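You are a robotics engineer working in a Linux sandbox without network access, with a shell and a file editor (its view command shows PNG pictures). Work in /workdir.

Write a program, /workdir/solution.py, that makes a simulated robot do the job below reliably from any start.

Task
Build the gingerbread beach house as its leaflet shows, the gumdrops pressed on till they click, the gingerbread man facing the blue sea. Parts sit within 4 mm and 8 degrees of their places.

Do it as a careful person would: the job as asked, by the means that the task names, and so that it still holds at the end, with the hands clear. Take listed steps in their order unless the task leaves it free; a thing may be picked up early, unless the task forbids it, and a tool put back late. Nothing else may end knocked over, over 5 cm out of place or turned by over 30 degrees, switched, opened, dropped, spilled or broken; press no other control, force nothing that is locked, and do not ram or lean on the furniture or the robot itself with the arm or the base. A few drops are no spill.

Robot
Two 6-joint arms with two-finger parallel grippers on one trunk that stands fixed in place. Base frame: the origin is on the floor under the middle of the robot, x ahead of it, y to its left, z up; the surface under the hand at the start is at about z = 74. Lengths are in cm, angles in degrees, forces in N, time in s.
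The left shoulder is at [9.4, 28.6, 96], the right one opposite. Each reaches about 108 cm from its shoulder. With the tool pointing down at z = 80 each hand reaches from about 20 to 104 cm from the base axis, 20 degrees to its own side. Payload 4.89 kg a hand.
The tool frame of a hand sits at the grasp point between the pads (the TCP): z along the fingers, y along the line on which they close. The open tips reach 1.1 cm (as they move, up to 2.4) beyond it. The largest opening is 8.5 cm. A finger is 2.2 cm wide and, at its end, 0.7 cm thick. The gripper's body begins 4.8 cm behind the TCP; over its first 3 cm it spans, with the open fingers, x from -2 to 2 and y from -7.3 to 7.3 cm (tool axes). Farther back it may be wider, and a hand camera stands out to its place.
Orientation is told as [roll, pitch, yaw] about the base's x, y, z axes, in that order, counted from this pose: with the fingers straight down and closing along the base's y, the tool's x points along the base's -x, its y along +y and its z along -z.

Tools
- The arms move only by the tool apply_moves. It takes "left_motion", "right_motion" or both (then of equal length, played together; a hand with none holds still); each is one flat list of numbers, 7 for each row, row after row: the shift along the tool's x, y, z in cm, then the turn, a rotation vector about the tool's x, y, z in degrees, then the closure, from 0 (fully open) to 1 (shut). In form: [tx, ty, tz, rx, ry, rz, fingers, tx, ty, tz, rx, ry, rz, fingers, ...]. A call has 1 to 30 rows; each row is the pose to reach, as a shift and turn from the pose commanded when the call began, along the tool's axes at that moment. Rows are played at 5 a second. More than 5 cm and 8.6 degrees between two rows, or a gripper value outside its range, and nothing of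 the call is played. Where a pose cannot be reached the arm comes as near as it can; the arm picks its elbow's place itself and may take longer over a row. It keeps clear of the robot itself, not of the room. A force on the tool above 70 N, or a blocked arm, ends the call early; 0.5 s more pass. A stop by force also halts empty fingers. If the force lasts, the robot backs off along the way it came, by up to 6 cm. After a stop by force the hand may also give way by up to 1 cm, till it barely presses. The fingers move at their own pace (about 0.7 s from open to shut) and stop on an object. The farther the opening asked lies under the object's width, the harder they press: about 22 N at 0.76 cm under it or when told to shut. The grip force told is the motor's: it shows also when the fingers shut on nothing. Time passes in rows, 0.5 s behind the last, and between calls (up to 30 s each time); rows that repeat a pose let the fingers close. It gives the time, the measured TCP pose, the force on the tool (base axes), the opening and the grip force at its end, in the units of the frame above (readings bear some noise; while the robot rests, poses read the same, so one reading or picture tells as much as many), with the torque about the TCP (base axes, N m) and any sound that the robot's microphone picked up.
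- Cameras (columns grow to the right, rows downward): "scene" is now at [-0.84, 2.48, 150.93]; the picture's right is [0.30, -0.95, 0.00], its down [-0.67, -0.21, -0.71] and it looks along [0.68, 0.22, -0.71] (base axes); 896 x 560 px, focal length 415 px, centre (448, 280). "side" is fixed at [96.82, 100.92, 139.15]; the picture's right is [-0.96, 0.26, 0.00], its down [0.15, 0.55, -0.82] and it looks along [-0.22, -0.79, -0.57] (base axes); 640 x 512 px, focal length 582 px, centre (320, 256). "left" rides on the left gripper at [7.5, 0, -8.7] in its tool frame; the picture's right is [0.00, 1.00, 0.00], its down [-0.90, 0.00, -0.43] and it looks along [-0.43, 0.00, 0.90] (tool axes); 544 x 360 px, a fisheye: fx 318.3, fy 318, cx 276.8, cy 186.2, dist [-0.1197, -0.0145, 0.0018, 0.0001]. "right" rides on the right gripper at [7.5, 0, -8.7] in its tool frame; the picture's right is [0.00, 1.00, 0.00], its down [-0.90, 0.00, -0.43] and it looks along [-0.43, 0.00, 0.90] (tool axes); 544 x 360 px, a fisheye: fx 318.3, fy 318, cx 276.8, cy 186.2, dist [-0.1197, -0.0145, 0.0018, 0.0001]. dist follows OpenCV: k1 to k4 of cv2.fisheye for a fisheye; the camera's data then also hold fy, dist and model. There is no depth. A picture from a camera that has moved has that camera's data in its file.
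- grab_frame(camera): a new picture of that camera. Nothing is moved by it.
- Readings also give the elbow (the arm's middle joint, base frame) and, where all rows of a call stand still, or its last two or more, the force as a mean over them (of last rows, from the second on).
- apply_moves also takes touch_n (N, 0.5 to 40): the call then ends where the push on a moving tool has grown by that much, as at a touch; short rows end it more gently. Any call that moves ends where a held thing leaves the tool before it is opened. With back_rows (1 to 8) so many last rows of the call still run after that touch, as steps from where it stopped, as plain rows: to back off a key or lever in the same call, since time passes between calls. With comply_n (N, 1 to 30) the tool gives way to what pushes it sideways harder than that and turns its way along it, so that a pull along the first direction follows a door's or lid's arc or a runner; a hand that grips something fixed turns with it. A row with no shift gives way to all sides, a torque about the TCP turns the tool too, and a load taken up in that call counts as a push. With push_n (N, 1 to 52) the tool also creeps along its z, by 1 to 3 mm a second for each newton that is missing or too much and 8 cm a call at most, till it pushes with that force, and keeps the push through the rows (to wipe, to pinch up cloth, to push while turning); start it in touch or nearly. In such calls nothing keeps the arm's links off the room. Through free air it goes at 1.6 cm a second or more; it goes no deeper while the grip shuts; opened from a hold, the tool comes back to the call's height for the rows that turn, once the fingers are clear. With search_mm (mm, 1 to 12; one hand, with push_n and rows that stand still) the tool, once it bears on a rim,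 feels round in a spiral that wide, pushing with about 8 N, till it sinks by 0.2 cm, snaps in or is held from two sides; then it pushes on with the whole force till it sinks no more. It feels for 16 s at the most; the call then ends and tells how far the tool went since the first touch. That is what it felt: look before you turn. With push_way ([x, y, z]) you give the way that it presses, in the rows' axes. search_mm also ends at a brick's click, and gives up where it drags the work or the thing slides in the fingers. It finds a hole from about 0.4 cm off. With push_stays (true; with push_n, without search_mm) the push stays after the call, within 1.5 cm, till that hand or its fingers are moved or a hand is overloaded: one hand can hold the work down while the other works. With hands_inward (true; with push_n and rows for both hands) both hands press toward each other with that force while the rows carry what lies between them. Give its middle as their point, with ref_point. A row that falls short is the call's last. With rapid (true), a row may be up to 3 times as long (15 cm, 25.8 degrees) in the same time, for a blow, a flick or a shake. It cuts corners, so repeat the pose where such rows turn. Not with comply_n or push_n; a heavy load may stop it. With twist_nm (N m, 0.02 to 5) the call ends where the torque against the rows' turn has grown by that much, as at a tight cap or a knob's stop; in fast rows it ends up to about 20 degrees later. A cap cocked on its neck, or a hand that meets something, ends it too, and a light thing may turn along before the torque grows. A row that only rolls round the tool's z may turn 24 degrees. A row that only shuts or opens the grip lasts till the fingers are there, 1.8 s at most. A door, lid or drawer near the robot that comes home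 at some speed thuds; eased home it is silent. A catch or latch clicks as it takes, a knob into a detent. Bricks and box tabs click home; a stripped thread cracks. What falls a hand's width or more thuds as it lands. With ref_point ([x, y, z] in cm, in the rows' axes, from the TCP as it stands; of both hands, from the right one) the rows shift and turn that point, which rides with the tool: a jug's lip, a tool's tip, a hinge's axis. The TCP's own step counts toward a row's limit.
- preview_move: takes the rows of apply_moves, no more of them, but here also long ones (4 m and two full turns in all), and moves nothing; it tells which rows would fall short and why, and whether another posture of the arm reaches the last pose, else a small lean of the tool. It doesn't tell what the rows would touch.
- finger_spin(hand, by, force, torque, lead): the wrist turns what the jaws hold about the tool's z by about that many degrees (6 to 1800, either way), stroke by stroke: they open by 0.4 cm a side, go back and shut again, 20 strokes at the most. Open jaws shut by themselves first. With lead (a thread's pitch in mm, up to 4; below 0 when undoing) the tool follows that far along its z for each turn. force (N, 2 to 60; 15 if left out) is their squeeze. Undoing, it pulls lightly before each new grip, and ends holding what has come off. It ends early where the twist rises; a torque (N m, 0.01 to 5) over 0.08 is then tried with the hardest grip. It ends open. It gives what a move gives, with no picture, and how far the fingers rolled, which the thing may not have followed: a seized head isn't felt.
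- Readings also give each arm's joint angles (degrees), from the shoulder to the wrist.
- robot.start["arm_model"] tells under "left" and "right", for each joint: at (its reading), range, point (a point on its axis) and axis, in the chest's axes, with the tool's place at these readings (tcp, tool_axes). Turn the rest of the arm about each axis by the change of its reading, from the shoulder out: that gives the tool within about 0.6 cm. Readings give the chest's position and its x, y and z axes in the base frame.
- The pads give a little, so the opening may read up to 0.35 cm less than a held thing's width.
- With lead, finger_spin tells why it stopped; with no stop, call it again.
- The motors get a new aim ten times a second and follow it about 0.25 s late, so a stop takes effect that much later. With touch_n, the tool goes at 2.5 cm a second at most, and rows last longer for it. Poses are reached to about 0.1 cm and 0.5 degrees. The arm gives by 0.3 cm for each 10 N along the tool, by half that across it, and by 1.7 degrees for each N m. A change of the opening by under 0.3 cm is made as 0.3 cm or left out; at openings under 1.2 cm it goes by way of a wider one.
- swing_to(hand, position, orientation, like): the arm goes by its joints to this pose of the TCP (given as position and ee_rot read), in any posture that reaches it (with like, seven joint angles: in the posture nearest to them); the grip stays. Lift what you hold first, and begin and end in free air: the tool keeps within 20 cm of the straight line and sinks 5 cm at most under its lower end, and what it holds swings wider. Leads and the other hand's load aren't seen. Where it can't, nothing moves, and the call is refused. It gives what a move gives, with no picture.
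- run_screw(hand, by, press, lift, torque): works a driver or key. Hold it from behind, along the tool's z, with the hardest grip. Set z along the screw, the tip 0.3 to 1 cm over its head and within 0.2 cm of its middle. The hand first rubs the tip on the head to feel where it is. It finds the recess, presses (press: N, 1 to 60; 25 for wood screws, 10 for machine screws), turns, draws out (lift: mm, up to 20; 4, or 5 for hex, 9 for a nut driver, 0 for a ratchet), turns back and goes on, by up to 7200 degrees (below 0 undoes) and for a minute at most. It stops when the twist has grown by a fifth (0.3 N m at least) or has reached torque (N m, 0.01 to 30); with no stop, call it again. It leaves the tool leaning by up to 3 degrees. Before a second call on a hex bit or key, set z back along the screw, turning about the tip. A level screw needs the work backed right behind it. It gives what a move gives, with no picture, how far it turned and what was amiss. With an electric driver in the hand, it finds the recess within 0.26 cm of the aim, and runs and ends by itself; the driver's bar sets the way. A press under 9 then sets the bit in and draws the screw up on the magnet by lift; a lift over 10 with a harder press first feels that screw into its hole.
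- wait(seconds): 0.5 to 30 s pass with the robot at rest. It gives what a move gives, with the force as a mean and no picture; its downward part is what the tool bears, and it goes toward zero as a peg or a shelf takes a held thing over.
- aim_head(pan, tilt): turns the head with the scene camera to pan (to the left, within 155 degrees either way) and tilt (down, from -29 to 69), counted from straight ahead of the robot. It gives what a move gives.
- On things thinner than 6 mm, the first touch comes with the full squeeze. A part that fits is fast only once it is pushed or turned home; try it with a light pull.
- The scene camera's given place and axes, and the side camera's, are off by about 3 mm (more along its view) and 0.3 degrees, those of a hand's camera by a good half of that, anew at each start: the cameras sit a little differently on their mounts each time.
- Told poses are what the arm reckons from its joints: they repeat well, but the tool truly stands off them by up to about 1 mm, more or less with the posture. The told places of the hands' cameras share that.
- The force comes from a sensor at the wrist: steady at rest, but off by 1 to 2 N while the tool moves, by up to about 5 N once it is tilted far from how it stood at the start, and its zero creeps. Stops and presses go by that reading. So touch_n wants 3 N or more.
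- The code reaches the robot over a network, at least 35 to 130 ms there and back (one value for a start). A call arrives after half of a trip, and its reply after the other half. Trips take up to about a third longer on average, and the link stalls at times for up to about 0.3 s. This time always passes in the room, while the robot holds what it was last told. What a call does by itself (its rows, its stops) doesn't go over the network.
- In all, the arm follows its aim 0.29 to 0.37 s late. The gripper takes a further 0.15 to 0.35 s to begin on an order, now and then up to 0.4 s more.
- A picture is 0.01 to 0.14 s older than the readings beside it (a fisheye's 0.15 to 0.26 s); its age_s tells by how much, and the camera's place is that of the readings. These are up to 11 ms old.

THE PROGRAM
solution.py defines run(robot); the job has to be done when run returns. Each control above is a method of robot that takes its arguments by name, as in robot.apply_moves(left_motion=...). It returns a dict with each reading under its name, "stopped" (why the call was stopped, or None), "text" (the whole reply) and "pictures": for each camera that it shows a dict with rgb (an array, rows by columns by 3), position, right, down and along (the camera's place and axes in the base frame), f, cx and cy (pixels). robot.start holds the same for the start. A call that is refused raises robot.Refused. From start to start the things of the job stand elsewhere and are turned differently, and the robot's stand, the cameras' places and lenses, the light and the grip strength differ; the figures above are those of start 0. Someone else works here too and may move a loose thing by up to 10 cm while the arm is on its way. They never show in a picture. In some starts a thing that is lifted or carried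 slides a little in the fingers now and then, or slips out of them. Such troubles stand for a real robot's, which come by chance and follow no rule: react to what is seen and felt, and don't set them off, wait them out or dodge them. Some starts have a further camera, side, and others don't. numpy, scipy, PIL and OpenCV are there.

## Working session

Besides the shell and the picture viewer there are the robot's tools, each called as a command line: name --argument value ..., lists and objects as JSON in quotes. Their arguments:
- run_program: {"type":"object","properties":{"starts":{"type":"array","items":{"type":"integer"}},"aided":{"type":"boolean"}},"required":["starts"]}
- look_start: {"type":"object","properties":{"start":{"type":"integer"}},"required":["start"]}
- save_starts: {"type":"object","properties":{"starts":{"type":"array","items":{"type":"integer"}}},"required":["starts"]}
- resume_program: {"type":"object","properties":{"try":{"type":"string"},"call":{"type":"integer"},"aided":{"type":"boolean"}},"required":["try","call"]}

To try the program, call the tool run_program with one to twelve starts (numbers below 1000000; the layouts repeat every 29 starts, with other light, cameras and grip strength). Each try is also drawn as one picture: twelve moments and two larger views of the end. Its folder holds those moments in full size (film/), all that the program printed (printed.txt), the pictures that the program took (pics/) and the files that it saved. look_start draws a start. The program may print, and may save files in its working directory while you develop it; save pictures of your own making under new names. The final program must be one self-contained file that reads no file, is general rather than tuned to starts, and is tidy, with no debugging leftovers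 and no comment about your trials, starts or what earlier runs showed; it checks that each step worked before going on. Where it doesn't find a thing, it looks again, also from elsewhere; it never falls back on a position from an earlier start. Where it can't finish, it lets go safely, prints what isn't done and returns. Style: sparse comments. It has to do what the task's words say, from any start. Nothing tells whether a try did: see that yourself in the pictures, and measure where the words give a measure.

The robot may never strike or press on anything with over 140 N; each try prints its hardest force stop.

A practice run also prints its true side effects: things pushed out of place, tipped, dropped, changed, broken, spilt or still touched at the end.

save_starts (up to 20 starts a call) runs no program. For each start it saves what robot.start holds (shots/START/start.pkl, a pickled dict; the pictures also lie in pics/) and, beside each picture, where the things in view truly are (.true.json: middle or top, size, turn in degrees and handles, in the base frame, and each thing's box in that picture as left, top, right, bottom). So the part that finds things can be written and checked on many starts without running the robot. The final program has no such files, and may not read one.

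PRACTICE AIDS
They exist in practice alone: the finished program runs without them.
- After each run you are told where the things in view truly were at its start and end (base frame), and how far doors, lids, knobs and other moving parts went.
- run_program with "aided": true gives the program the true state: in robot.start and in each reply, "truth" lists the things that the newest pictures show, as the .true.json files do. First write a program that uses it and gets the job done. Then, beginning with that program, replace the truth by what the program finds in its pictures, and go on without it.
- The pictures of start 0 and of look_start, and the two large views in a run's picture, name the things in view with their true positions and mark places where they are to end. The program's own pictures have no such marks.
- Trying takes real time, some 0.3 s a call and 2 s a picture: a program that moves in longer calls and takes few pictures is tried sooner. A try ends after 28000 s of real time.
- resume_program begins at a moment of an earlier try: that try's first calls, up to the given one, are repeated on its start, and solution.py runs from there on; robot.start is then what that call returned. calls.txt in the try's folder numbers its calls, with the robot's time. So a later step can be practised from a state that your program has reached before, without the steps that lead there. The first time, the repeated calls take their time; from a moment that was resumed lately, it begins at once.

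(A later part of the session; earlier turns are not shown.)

```bash
cd /workdir && sed -n 1,520p solution.py
```

```text
"""Builds the gingerbread beach house with the left arm, guided by that hand's camera."""
import copy
import itertools
from collections import Counter
from contextlib import suppress

import cv2
import numpy as np
from scipy import ndimage
from scipy.spatial import cKDTree
from scipy.spatial.transform import Rotation


class Setback(Exception):
    """Something went wrong that a new try may put right."""


class Trouble(Exception):
    """The job cannot go on."""


# ---------------------------------------------------------------- geometry (cm, degrees, 4x4 poses)

UP = np.array([0.0, 0.0, 1.0])
DOWNWARD = np.diag([-1.0, 1.0, -1.0, 1.0])


def frame(at=(0, 0, 0), yaw=0.0, pitch=0.0, roll=0.0):
    pose = np.eye(4)
    pose[:3, :3] = Rotation.from_euler("xyz", [roll, pitch, yaw], degrees=True).as_matrix()
    pose[:3, 3] = at
    return pose


def twist(vector):
    """The pose of a shift (cm) followed by a rotation vector (radians)."""
    pose = np.eye(4)
    pose[:3, :3] = Rotation.from_rotvec(vector[3:6]).as_matrix()
    pose[:3, 3] = vector[:3]
    return pose


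def inverse(pose):
    return np.linalg.inv(pose)


def apply(pose, points):
    return np.asarray(points) @ pose[:3, :3].T + pose[:3, 3]


def shifted(pose, by):
    pose = pose.copy()
    pose[:3, 3] += by
    return pose


def unit(vectors):
    return vectors / np.maximum(np.linalg.norm(vectors, axis=-1, keepdims=True), 1e-9)


def rotation_vector(pose):
    return Rotation.from_matrix(pose[:3, :3]).as_rotvec(degrees=True)


def difference(a, b):
    """Distance and angle between two poses."""
    step = inverse(a) @ b
    return np.linalg.norm(step[:3, 3]), np.linalg.norm(rotation_vector(step))


def heading(pose):
    return np.degrees(np.arctan2(pose[1, 0], pose[0, 0]))


def leaning(pose):
    """Angle between the pose's z axis and the vertical line."""
    return np.degrees(np.arccos(min(abs(pose[2, 2]), 1.0)))


def tool(at, yaw, tilt=0.0):
    """A tool pose whose fingers point down, leaning by tilt toward the direction yaw."""
    return frame(at, yaw, -tilt) @ DOWNWARD


# ---------------------------------------------------------------- the kit


class Prism:
    """A solid between two rings of corners."""

    def __init__(self, first, second, colour):
        self.rings = np.array([first, second], float)
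        self.colour = colour
        a, b = self.rings
        cap = unit(np.cross(a, np.roll(a, -1, 0)).sum(0))
        if cap @ (b - a).mean(0) < 0:
            self.rings, cap = self.rings[:, ::-1], -cap
        a, b = self.rings
        self.cap = cap
        self.sides = unit(np.cross(np.roll(a, -1, 0) - a, b - a))

    def contour(self, eye, spacing):
        """Points of the outline as seen from eye, with the edge's direction and its outward side."""
        a, b = self.rings
        sides, before = self.sides, np.roll(self.sides, 1, 0)
        front = ((eye - a) * sides).sum(1) > 0
        edges = [(a, b, sides + before, front != np.roll(front, 1))]
        for ring, cap in ((a, -self.cap), (b, self.cap)):
            edges.append((ring, np.roll(ring, -1, 0), sides + cap, front != ((eye - ring[0]) @ cap > 0)))
        start, end, out = (np.concatenate([edge[i][edge[3]] for edge in edges]) for i in range(3))
        return along_edges(start, end, out, spacing)

    def surface(self, spacing):
        a, b = (along_outline(ring, self.rings[0], spacing) for ring in self.rings)
        levels = np.linspace(0, 1, int(np.linalg.norm(b[0] - a[0]) / spacing) + 2)
        points = [a + (b - a) * level for level in levels]
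        across = unit(a[1] - a[0])
        axes = np.array([across, np.cross(self.cap, across)])
        for ring in self.rings:
            flat = (ring - ring.mean(0)) @ axes.T
            grid = itertools.product(*(np.arange(lo, hi, spacing) for lo, hi in zip(flat.min(0), flat.max(0))))
            inside = [p for p in grid if cv2.pointPolygonTest(flat.astype(np.float32), p, True) > 0.1]
            points.append(np.reshape(inside, (-1, 2)) @ axes + ring.mean(0))
        return np.concatenate(points)


class Dome:
    """A convex round solid, from the (radius, height) of its rings."""

    def __init__(self, profile, colour):
        self.colour = colour
        self.layers = [upright(circle(r), z, top, colour, narrow / r)
                       for (r, z), (narrow, top) in zip(profile, profile[1:])]
        self.corners = np.concatenate([np.insert(circle(r), 2, z, 1) for r, z in profile])

    def contour(self, eye, spacing):
        rays = self.corners - eye
        axes = np.linalg.svd(rays.mean(0)[None])[2]
        flat = rays @ axes[1:].T / (rays @ axes[:1].T)
        ring = self.corners[cv2.convexHull(flat.astype(np.float32), returnPoints=False)[:, 0]]
        return along_edges(ring, np.roll(ring, -1, 0), ring - self.corners.mean(0), 2 * spacing)

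    def surface(self, spacing):
        return np.concatenate([layer.surface(spacing) for layer in self.layers])


class Opening:
    """The rim of a hole or slot in a level face, seen from above."""

    colour = "shade"

    def __init__(self, outline, height):
        self.ring = np.insert(outline, 2, height, 1)

    def contour(self, eye, spacing):
        ring = self.ring if unit(eye - self.ring[0])[2] > 0.3 else self.ring[:0]
        ahead = np.roll(ring, -1, 0)
        return along_edges(ring, ahead, np.cross(ahead - ring, UP), spacing)


def along_edges(start, end, out, spacing):
    counts = np.ceil(np.linalg.norm(end - start, axis=1) / spacing).astype(int)
    edge = np.repeat(np.arange(len(counts)), counts)
    share = (np.arange(len(edge)) - (np.cumsum(counts) - counts)[edge] + 0.5) / counts[edge]
    return start[edge] + (end - start)[edge] * share[:, None], unit(end - start)[edge], out[edge]


def along_outline(ring, gauge, spacing):
    counts = np.ceil(np.linalg.norm(np.roll(gauge, -1, 0) - gauge, axis=1) / spacing).astype(int)
    return np.concatenate([np.linspace(p, q, n, endpoint=False) for p, q, n in zip(ring, np.roll(ring, -1, 0), counts)])


def circle(radius, at=(0, 0), corners=20):
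    angles = np.linspace(0, 2 * np.pi, corners, endpoint=False)
    return np.c_[np.cos(angles), np.sin(angles)] * radius + at


def rectangle(length, width, at=(0, 0)):
    return np.array([[1, 1], [-1, 1], [-1, -1], [1, -1]]) * [length / 2, width / 2] + at


def upright(outline, bottom, top, colour, taper=1.0):
    return Prism(np.insert(outline, 2, bottom, 1), np.insert(outline * taper, 2, top, 1), colour)


def cookie(half, colour):
    """A flat cookie in the x-z plane, from the right half of its outline."""
    half = np.array(half, float)
    outline = np.concatenate([half, (half[half[:, 0] > 0] * [-1, 1])[::-1]])
    return Prism(np.insert(outline, 1, -0.3, 1), np.insert(outline, 1, 0.3, 1), colour)


class Kind:
    """A sort of part: its solids, its symmetry about z (0: round) and how it is gripped.

    widths maps the gripping directions to the width there (None: any direction); the pads
    cover the heights band; squeeze is how far under the width the fingers are sent; stand
    is its origin's height over the mat in the kit; cuts are the heights it is known by.
    Once it has fallen over: spans lists (x, z, yaw, width) for gripping it from above; flank is
    the height at which a round one is gripped to stand it up; wing is the (x, z, tilt) at which
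    the other hand holds a flat one meanwhile.
    """

    def __init__(self, name, solids, symmetry, widths, band, squeeze, stand, cuts, openings=(), holder=None,
                 spans=(), flank=None, wing=None):
        self.name, self.solids, self.symmetry = name, solids, symmetry
        self.widths, self.band, self.squeeze = widths, band, squeeze
        self.stand, self.cuts, self.spans, self.flank, self.wing = stand, cuts, spans, flank, wing
        self.holder = None if holder is None else upright(holder, -stand, HOLDER - stand, "white").surface(0.4)
        self.openings = list(openings)
        self.shapes = solids + self.openings
        self.cloud = np.concatenate([solid.surface(0.4) for solid in solids])
        low, high = self.cloud.min(0), self.cloud.max(0)
        self.middle, self.size, self.top, self.girth = (low + high) / 2, (high - low).max(), high[2], high[1]
        self.tint = STRICTER.get(solids[0].colour, solids[0].colour)

    def rests(self):
        """The ways it can rest on level ground, outside a holder."""
        standing = frame((0, 0, -self.cloud[:, 2].min()))
        lying = frame((0, 0, self.girth), roll=90) @ frame(-self.middle)
        return [lying] if self.wing else [standing, lying] if self.flank else [standing]

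    def eased(self, pose, share):
        """The pose turned by a share of the way to its nearest rest, and set on level ground at the origin."""
        up = pose[2, :3]
        goal = up * [0, 1, 0] if self.wing else up * [1, 1, 0] if self.flank and up[2] <= 0.6 else UP
        goal = pose[:3, :3] @ unit(goal + [0, 1e-4, 0])
        turned = twist(np.r_[0, 0, 0, unit(np.cross(goal, UP)) * np.arccos(min(goal[2], 1.0)) * share]) @ pose
        return shifted(turned, -np.r_[apply(turned, self.middle)[:2], apply(turned, self.cloud)[:, 2].min()])

    def probes(self, rng):
        """Points, from its middle, just inside and just outside the walls of its main colour, with their weights."""
        walls = [along_edges(ring, np.roll(ring, -1, 0), solid.sides, 0.2)
                 for solid in self.solids if solid.colour == self.solids[0].colour
                 for ring in np.linspace(*solid.rings, 20)[3:-3]]
        points, _, out = (np.concatenate(column) for column in zip(*walls))
        chosen = rng.choice(len(points), 130)
        probes = np.concatenate([points[chosen] + by * out[chosen] for by in (-0.25, 0.4)]) - self.middle
        return probes.T.astype(np.float32), np.repeat([1.0, -0.6], 130) / 130

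    def reversed(self, pose):
        """The pose in which its first solid fills the same space the other way up."""
        centre = frame(self.solids[0].rings[:, :, 2].mean() * UP)
        return pose @ centre @ frame(roll=180) @ inverse(centre)


class Step:
    """A step of the leaflet: a part's place on the board and the kind of part that carries it.

    drop is how far over its place the fingers may have to let it go; rim is how far over
    that height the part meets its hole or pin (0: it just rests there).
    """

    def __init__(self, kind, place, base, rim, drop=0.0):
        self.kind, self.place, self.base, self.rim, self.drop = kind, place, base, rim, drop


def leaves():
    blade = np.array([[0.8, 0.3], [0.8, -0.3], [2.0, -0.8], [3.3, 0.0], [2.0, 0.8]])
    return [upright(blade @ frame(yaw=60 * i)[:2, :2].T, 0, 0.45, "green") for i in range(6)]


def gumdrop(colour):
    solids = [Dome([(0.86, 0), (0.845, 0.92), (0.7, 1.36), (0.41, 1.65)], colour)]
    spans = [(0, z, 0, 1.72) for z in (0.5, 1.1, -0.1)] + [(x, 0.82, 90, 1.65) for x in (0, -0.6, 0.6)]
    return Kind(colour + " gumdrop", solids, 0, {None: 1.75}, (0.25, 1.1), 0.42, 0.0, (0.5,), spans=spans, flank=1.82)


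TABLE, MAT, HOLDER = 74.0, 0.9, 1.15
STRICTER = {"iced": "brown", "bark": "stripe"}
CORNERS = [(-5.7, 4.5), (-5.7, -4.5), (5.7, 4.5), (5.7, -4.5)]
FLAT = {0: 0.6, 180: 0.6}
STILT = Kind("stilt", [upright(circle(0.7), 0, 4.5, "candy"), upright(circle(0.275), 4.5, 6.0, "white")],
             0, {None: 1.4}, (2.3, 4.5), 0.55, 0.0, (3.2, 4.2), holder=circle(1.0),
             spans=[(0, z, 0, 1.4) for z in (2.3, 1.2, 3.4, 0.2, 4.4)] + [(0, 3.0, 90, 6.0)], flank=4.1)
DECK = Kind("deck", [upright(rectangle(14, 11.6), 0, 0.6, "iced"), upright(rectangle(2.8, 1.6), 0.6, 2.2, "dark")],
            2, {0: 1.6, 180: 1.6, 90: 2.8, 270: 2.8}, (0.85, 2.2), 0.35, 0.0, (0.5, 1.5),
            [Opening(circle(0.35, at, 12), 0.6) for at in CORNERS]
            + [Opening(rectangle(3.3, 0.68, (0, y)), 0.6) for y in (-2.8, 2.8)])
RED_DROP, GREEN_DROP = gumdrop("red"), gumdrop("green")
GABLE = Kind("gable", [cookie([(1.5, -0.9), (1.6, -0.6), (1.6, 0), (4.6, 0), (4.6, 2.4), (5.1, 4.6), (5.8, 5.3),
                               (5.45, 5.7), (5.05, 5.06), (3.5, 6.15), (3.5, 2.5), (2.85, 2.5), (2.85, 6.0),
                               (2.65, 6.75), (0, 8.6)], "brown")],
             2, FLAT, (5.8, 8.2), 0.45, 1.1, (0.9, 1.9, 3.4, 5.4, 6.9), holder=rectangle(7.0, 2.0),
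             spans=[(0, -1.25, 0, 3.2)], wing=(-2.3, 2.8, 75))
WALL = Kind("wall", [cookie([(2.35, 0), (2.45, 0.5), (2.45, 2.5), (3.15, 2.5), (3.15, 0.5), (3.25, 0), (4.2, 0),
                             (4.2, 5.5)], "brown")],
            2, FLAT, (3.4, 5.5), 0.45, 0.0, (3.0, 4.0, 5.0), holder=rectangle(4.2, 2.0),
            spans=[(x, 2.75, 90, 5.5) for x in (0, -0.8, 0.8)], wing=(-2.6, 2.0, 75))
ROOF = Kind("roof", [upright(rectangle(8.8, 5.9), 0, 0.5, "iced"), upright(circle(0.8), 0.5, 1.9, "yellow")],
            2, {None: 1.6}, (0.7, 1.9), 0.36, 0.0, (0.45, 1.3))
RIDGE = Kind("ridge", [Prism(np.insert(circle(0.45), 0, -4.4, 1), np.insert(circle(0.45), 0, 4.4, 1), "mint")],
             2, {0: 0.9, 180: 0.9}, (-0.38, 0.45), 0.28, 1.3, (0.0,), holder=rectangle(7.0, 1.8))
RIDGE.holder = RIDGE.holder[abs(RIDGE.holder[:, 0]) > 2.2]
TRUNK = Kind("palm trunk", [upright(circle(0.6), 0, 12.2, "bark"), upright(circle(0.275), 12.2, 13.4, "white")],
             0, {None: 1.2}, (8.8, 12.2), 0.42, 0.0, (3.0, 5.0, 8.0, 9.0, 11.0), holder=circle(0.95),
             spans=[(0, z, 0, 1.2) for z in (6, 4, 8, 2, 10, 12)], flank=9.5)
PALM = Kind("palm top", leaves() + [upright(circle(0.87), 0, 1.5, "dark")], 6, {None: 1.7}, (0.65, 1.5), 0.35,
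            0.0, (0.4, 1.3), [Opening(circle(0.35, corners=12), 1.5)])
MAN = Kind("gingerbread man", [cookie([(0.8, -0.9), (0.9, 0), (1.55, 0), (1.5, 0.5), (0.9, 2.3), (1.0, 2.7),
                                       (1.9, 2.65), (2.2, 3.0), (2.0, 3.55), (0.65, 3.95), (0.95, 4.4), (0.95, 4.95),
                                       (0.55, 5.45), (0, 5.6)], "iced")],
           1, FLAT, (3.2, 5.4), 0.45, 1.1, (0.9, 1.9, 3.2, 4.7), holder=rectangle(3.6, 1.9),
           spans=[(0, z, 0, 1.9) for z in (5.2, 5.5)], wing=(0.5, 0.5, 105))
SURFBOARD = Kind("surfboard", [cookie([(0.65, 0), (0.85, 1.35), (1.15, 2.85), (1.3, 3.85), (1.2, 4.85), (0.95, 5.85),
                                       (0.5, 6.85), (0, 7.5)], "blue")],
                 2, FLAT, (4.6, 7.0), 0.45, 0.0, (2.0, 3.0, 4.0, 5.0), holder=rectangle(3.4, 1.9),
                 spans=[(0, z, 0, 2.6) for z in (4.5, 4.0)], wing=(0.5, 0.7, 110))

# The board's frame: under the middle of the house, on the sand; the sea lies toward -y.
PALM_HOLE, MAN_SLOT, SURF_SLOT = (12.6, 2.6), (13.4, -4.4), (9.6, -6.8)
SOCKET, FLOOR, APEX, PITCH = 1.2, 3.9, 12.5, 35.0
SEA = upright(rectangle(24.9, 2.2, (3.75, -8.9)), -1.6, 0, "blue")
BOARD = Kind("board", [upright(rectangle(24.9, 14.6, (3.75, -0.5)), -1.6, 0, "sand"), SEA,
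                       upright(rectangle(25.8, 17.7, (3.8, -1.65)), -1.6, -0.8, "white")], 1, {}, None, 0, 1.6, (0.0,),
             [Opening(circle(0.74, at), 0) for at in CORNERS] + [Opening(circle(0.64, PALM_HOLE), 0)]
             + [Opening(rectangle(1.9, 0.68, MAN_SLOT), 0), Opening(rectangle(1.7, 0.68, SURF_SLOT), 0)])


def roof_place(side):
    return frame((0, 0, APEX), 90 * side) @ frame(roll=PITCH) @ frame((0, -3.2, 0))


STEPS = (
    [Step(STILT, frame((*at, -SOCKET)), BOARD, SOCKET) for at in CORNERS]
    + [Step(DECK, frame((0, 0, FLOOR - 0.6)), BOARD, 1.5)]
    + [Step(RED_DROP if at[1] < 0 else GREEN_DROP, frame((*at, FLOOR)), DECK, 0.6, drop=0.3) for at in CORNERS]
    + [Step(GABLE, frame((0, y, FLOOR)), DECK, 0.9) for y in (2.8, -2.8)]
    + [Step(WALL, frame((x, 0, FLOOR), 90), DECK, 6.6) for x in (-3.2, 3.2)]
    + [Step(ROOF, roof_place(side), DECK, 0) for side in (-1, 1)]
    + [Step(RIDGE, frame((0, 0, APEX + 0.5), 90), DECK, 0, drop=0.65)]
    + [Step(TRUNK, frame((*PALM_HOLE, -SOCKET)), BOARD, SOCKET), Step(PALM, frame((*PALM_HOLE, 11.0), 30), TRUNK, 1.2)]
    + [Step(MAN, frame((*MAN_SLOT, 0)), BOARD, 0.9), Step(SURFBOARD, frame((*SURF_SLOT, -SOCKET)), BOARD, SOCKET)]
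)


# ---------------------------------------------------------------- arm and gripper

SHOULDER = np.array([6.0, 42.0, 96.0])
REACH = 81.2
ASIDE, RIGHT_ASIDE = (40, 55, 110), (40, -40, 110)
MEETING, SLANT = frame((56, 10, 104), 25), frame(roll=45)
FULL_OPENING = 8.5
GENTLEST = 0.45  # Any narrower opening counts as shut, and the full force dents a cookie.


def wrist_links(pose):
    """The left arm's swivel, and its wrist's middle and the link before it as seen from the shoulder."""
    z = pose[:3, 2]
    wrist = pose[:3, 3] - 24.21 * z - SHOULDER
    swivel = np.arctan2(wrist[1], wrist[0]) + np.arcsin(13.39 / max(np.hypot(*wrist[:2]), 14.0))
    c, s = np.cos(swivel), np.sin(swivel)
    return swivel, wrist, unit(np.array([-z[2] * c, -z[2] * s, z[0] * c + z[1] * s]))


def posture(pose):
    """The left arm's stretch from shoulder to wrist, its swivel and its last joint's angle."""
    swivel, wrist, link = wrist_links(pose)
    rest = wrist - 9.97 * link
    roll = np.arctan2(link @ pose[:3, 1], -link @ pose[:3, 0])
    return np.hypot(rest[0] * np.cos(swivel) + rest[1] * np.sin(swivel), rest[2]), np.degrees(swivel), -np.degrees(roll)


def wrist_room(pose, cloud, level):
    """How far the wrist's housings stay from the points and over the level."""
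    swivel, wrist, link = wrist_links(pose)
    left = np.array([-np.sin(swivel), np.cos(swivel), 0])
    centres = SHOULDER + wrist + np.array([along * link for along in (2, -4, -12)]
                                          + [across * left - 9.97 * link for across in (-2, 5, 10, 16)])
    near = cloud[cloud[:, 2] > centres[:, 2].min() - 8]
    return min(np.linalg.norm(near[:, None] - centres, axis=2).min(initial=99), centres[:, 2].min() - level) - 5.0


def reachable(pose, margin=0.0):
    stretch, _, roll = posture(pose)
    return 22 < stretch < REACH - margin and abs(roll) < 168


def within_reach(pose):
    inward = unit((SHOULDER - pose[:3, 3]) * [1, 1, 0])
    while posture(pose)[0] > REACH:
        pose = shifted(pose, 0.25 * inward)
    return pose


def tool_angles(pose):
    """Yaw, pitch and roll, with the yaw unwound the way the last joint has to go."""
    roll, pitch, yaw = Rotation.from_matrix((pose @ DOWNWARD)[:3, :3]).as_euler("xyz", degrees=True)
    _, swivel, joint = posture(pose)
    return np.array([yaw + 360 * round((swivel + joint - yaw) / 360), pitch, roll])


def between(a, b, step):
    start, end = tool_angles(a), tool_angles(b)
    way = b[:3, 3] - a[:3, 3]
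    count = int(max(np.linalg.norm(way) / step, np.linalg.norm(end - start) / 7.0)) + 1
    return [frame(a[:3, 3] + way * t, *(start + (end - start) * t)) @ DOWNWARD for t in np.arange(1, count + 1) / count]


def shortest_way(a, b, step):
    way = inverse(a) @ b
    distance, angle = difference(a, b)
    count = int(max(distance / step, angle / 7.0)) + 1
    return [a @ twist(np.r_[way[:3, 3], np.radians(rotation_vector(way))] * t) for t in np.arange(1, count + 1) / count]


def tip_depth(opening):
    """How far the fingertips stand beyond the TCP."""
    return np.sqrt(5.75 ** 2 - (opening / 2 - 0.57) ** 2) - 3.3


def gripper_boxes(opening):
    """Boxes round the hand as (x, |y|, z) bounds in the tool frame; the first two are the fingers."""
    tip, gap = tip_depth(opening), opening / 2
    return np.array([
        [(-1.1, gap, tip - 0.6), (1.1, gap + 0.7, tip)],
        [(-1.1, gap, tip - 3.75), (1.1, gap + 1.25, tip - 0.6)],
        [(-1.45, gap, tip - 4.8), (1.45, gap + 2.4, tip - 3.75)],
        [(-1.45, gap, tip - 6.0), (1.45, gap + 3.5, tip - 4.8)],
        [(-1.95, -1, tip - 7.4), (1.95, min(gap + 5.0, 7.7), tip - 6.0)],
        [(-1.95, -1, -10.4), (1.95, min(6.5 + gap / 2, 7.7), tip - 7.4)],
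        [(-5.8, -1, -15.0), (3.9, 4.0, -8.2)],
        [(3.9, -1, -12.5), (10.2, 3.0, -7.8)],
        [(-6.5, -1, -31.0), (6.5, 6.5, -15.0)],
    ])


def hand_cloud(pose, opening):
    """Points all through the hand."""
    points = np.concatenate([list(itertools.product(*(np.linspace(a, b, int(b - a) + 2) for a, b in zip(low, high))))
                             for low, high in gripper_boxes(opening)])
    return apply(pose, np.concatenate([points, points * [1, -1, 1]]))


def clearances(pose, opening, cloud):
    """For each of the hand's boxes, its distance from the points; negative where they reach into it."""
    local = (cloud - pose[:3, 3]).astype(np.float32) @ pose[:3, :3].astype(np.float32)
    x, y, z = local[:, 0], abs(local[:, 1]), local[:, 2]
    near = (y < 9.5) & (x > -8.5) & (x < 12) & (z < 4.5)
    x, y, z = x[near], y[near], z[near]
    rooms = []
    for low, high in gripper_boxes(opening).astype(np.float32):
        slab = (z > low[2] - 2) & (z < high[2] + 2) & (y < high[1] + 2)
        out = np.array([np.maximum(a - v[slab], v[slab] - b) for a, b, v in zip(low, high, (x, y, z))])
        rooms.append((np.linalg.norm(np.maximum(out, 0), axis=0) + np.minimum(out.max(0), 0)).min(initial=2.0))
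    return np.array(rooms)


def height_over(pose, opening, level):
    """How far the fingers, and the rest of the hand, stay over a level."""
    boxes = gripper_boxes(opening)
    boxes[:, 0, 1] = -boxes[:, 1, 1]
    lowest = np.minimum(boxes[:, 0] * pose[2, :3], boxes[:, 1] * pose[2, :3]).sum(1) + pose[2, 3] - level
    return lowest[:2].min(), lowest[2:].min()


def fingertips(pose, opening):
    """Points along the edges of both fingertips."""
    ys = np.array([opening / 2, opening / 2 + 0.7])
    return apply(pose, list(itertools.product(np.linspace(-1.1, 1.1, 5), [*ys, *-ys], [tip_depth(opening)])))


class Hand:
    """Moves one tool through absolute poses and keeps its newest readings."""

    def __init__(self, robot, side):
        self.robot, self.side = robot, side
        self.opening = robot.start[side + "_grip_width"]
        self.heard = ""
        self.read(robot.start)

    def read(self, reply):
        side = self.side
        roll, pitch, yaw = reply[side + "_ee_rot"]
        self.pose = frame(reply[side + "_position"], yaw, pitch, roll) @ DOWNWARD
        self.width, self.squeeze = reply[side + "_grip_width"], reply[side + "_finger_force"]
        self.stopped = reply["stopped"]
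        self.heard += str(reply.get("heard", ""))

    def play(self, poses, **options):
        closure = float(np.clip(1 - self.opening / FULL_OPENING, 0, 1))
        rows = []
        for pose in poses:
            step = inverse(self.pose) @ pose
            rows += [*map(float, step[:3, 3]), *map(float, rotation_vector(step)), closure]
        self.read(self.robot.apply_moves(**{self.side + "_motion": rows}, **options))

    def follow(self, poses, **options):
        """Plays the poses; tells whether it got through them without a stop."""
        for first in range(0, len(poses), 30):
            self.play(poses[first:first + 30], **options)
            if self.stopped:
                return False
        return True

    def move(self, goal, step=4.5, rest=0, **options):
        way = between if self.side == "left" else shortest_way
        return self.follow(way(self.pose, goal, step) + [goal] * rest, **options)

    def grip(self, opening):
        self.opening = opening
        self.play([self.pose] * 3)

    def push_down(self, force, rows=5, **options):
        self.play([self.pose] * rows, push_n=force, push_way=self.downward(), **options)

    def downward(self):
        return [float(x) for x in -self.pose[2, :3]]

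    def holds(self):
        return self.squeeze > 1.3 and self.width > max(self.opening - 0.15, 0.2)


# ---------------------------------------------------------------- pictures

SAND, MAT_GREEN = np.array([224.0, 194.0, 124.0]), np.array([90.0, 121.0, 86.0])


def ramp(value, low, high):
    return np.clip((value - low) / (high - low), 0, 1)
```

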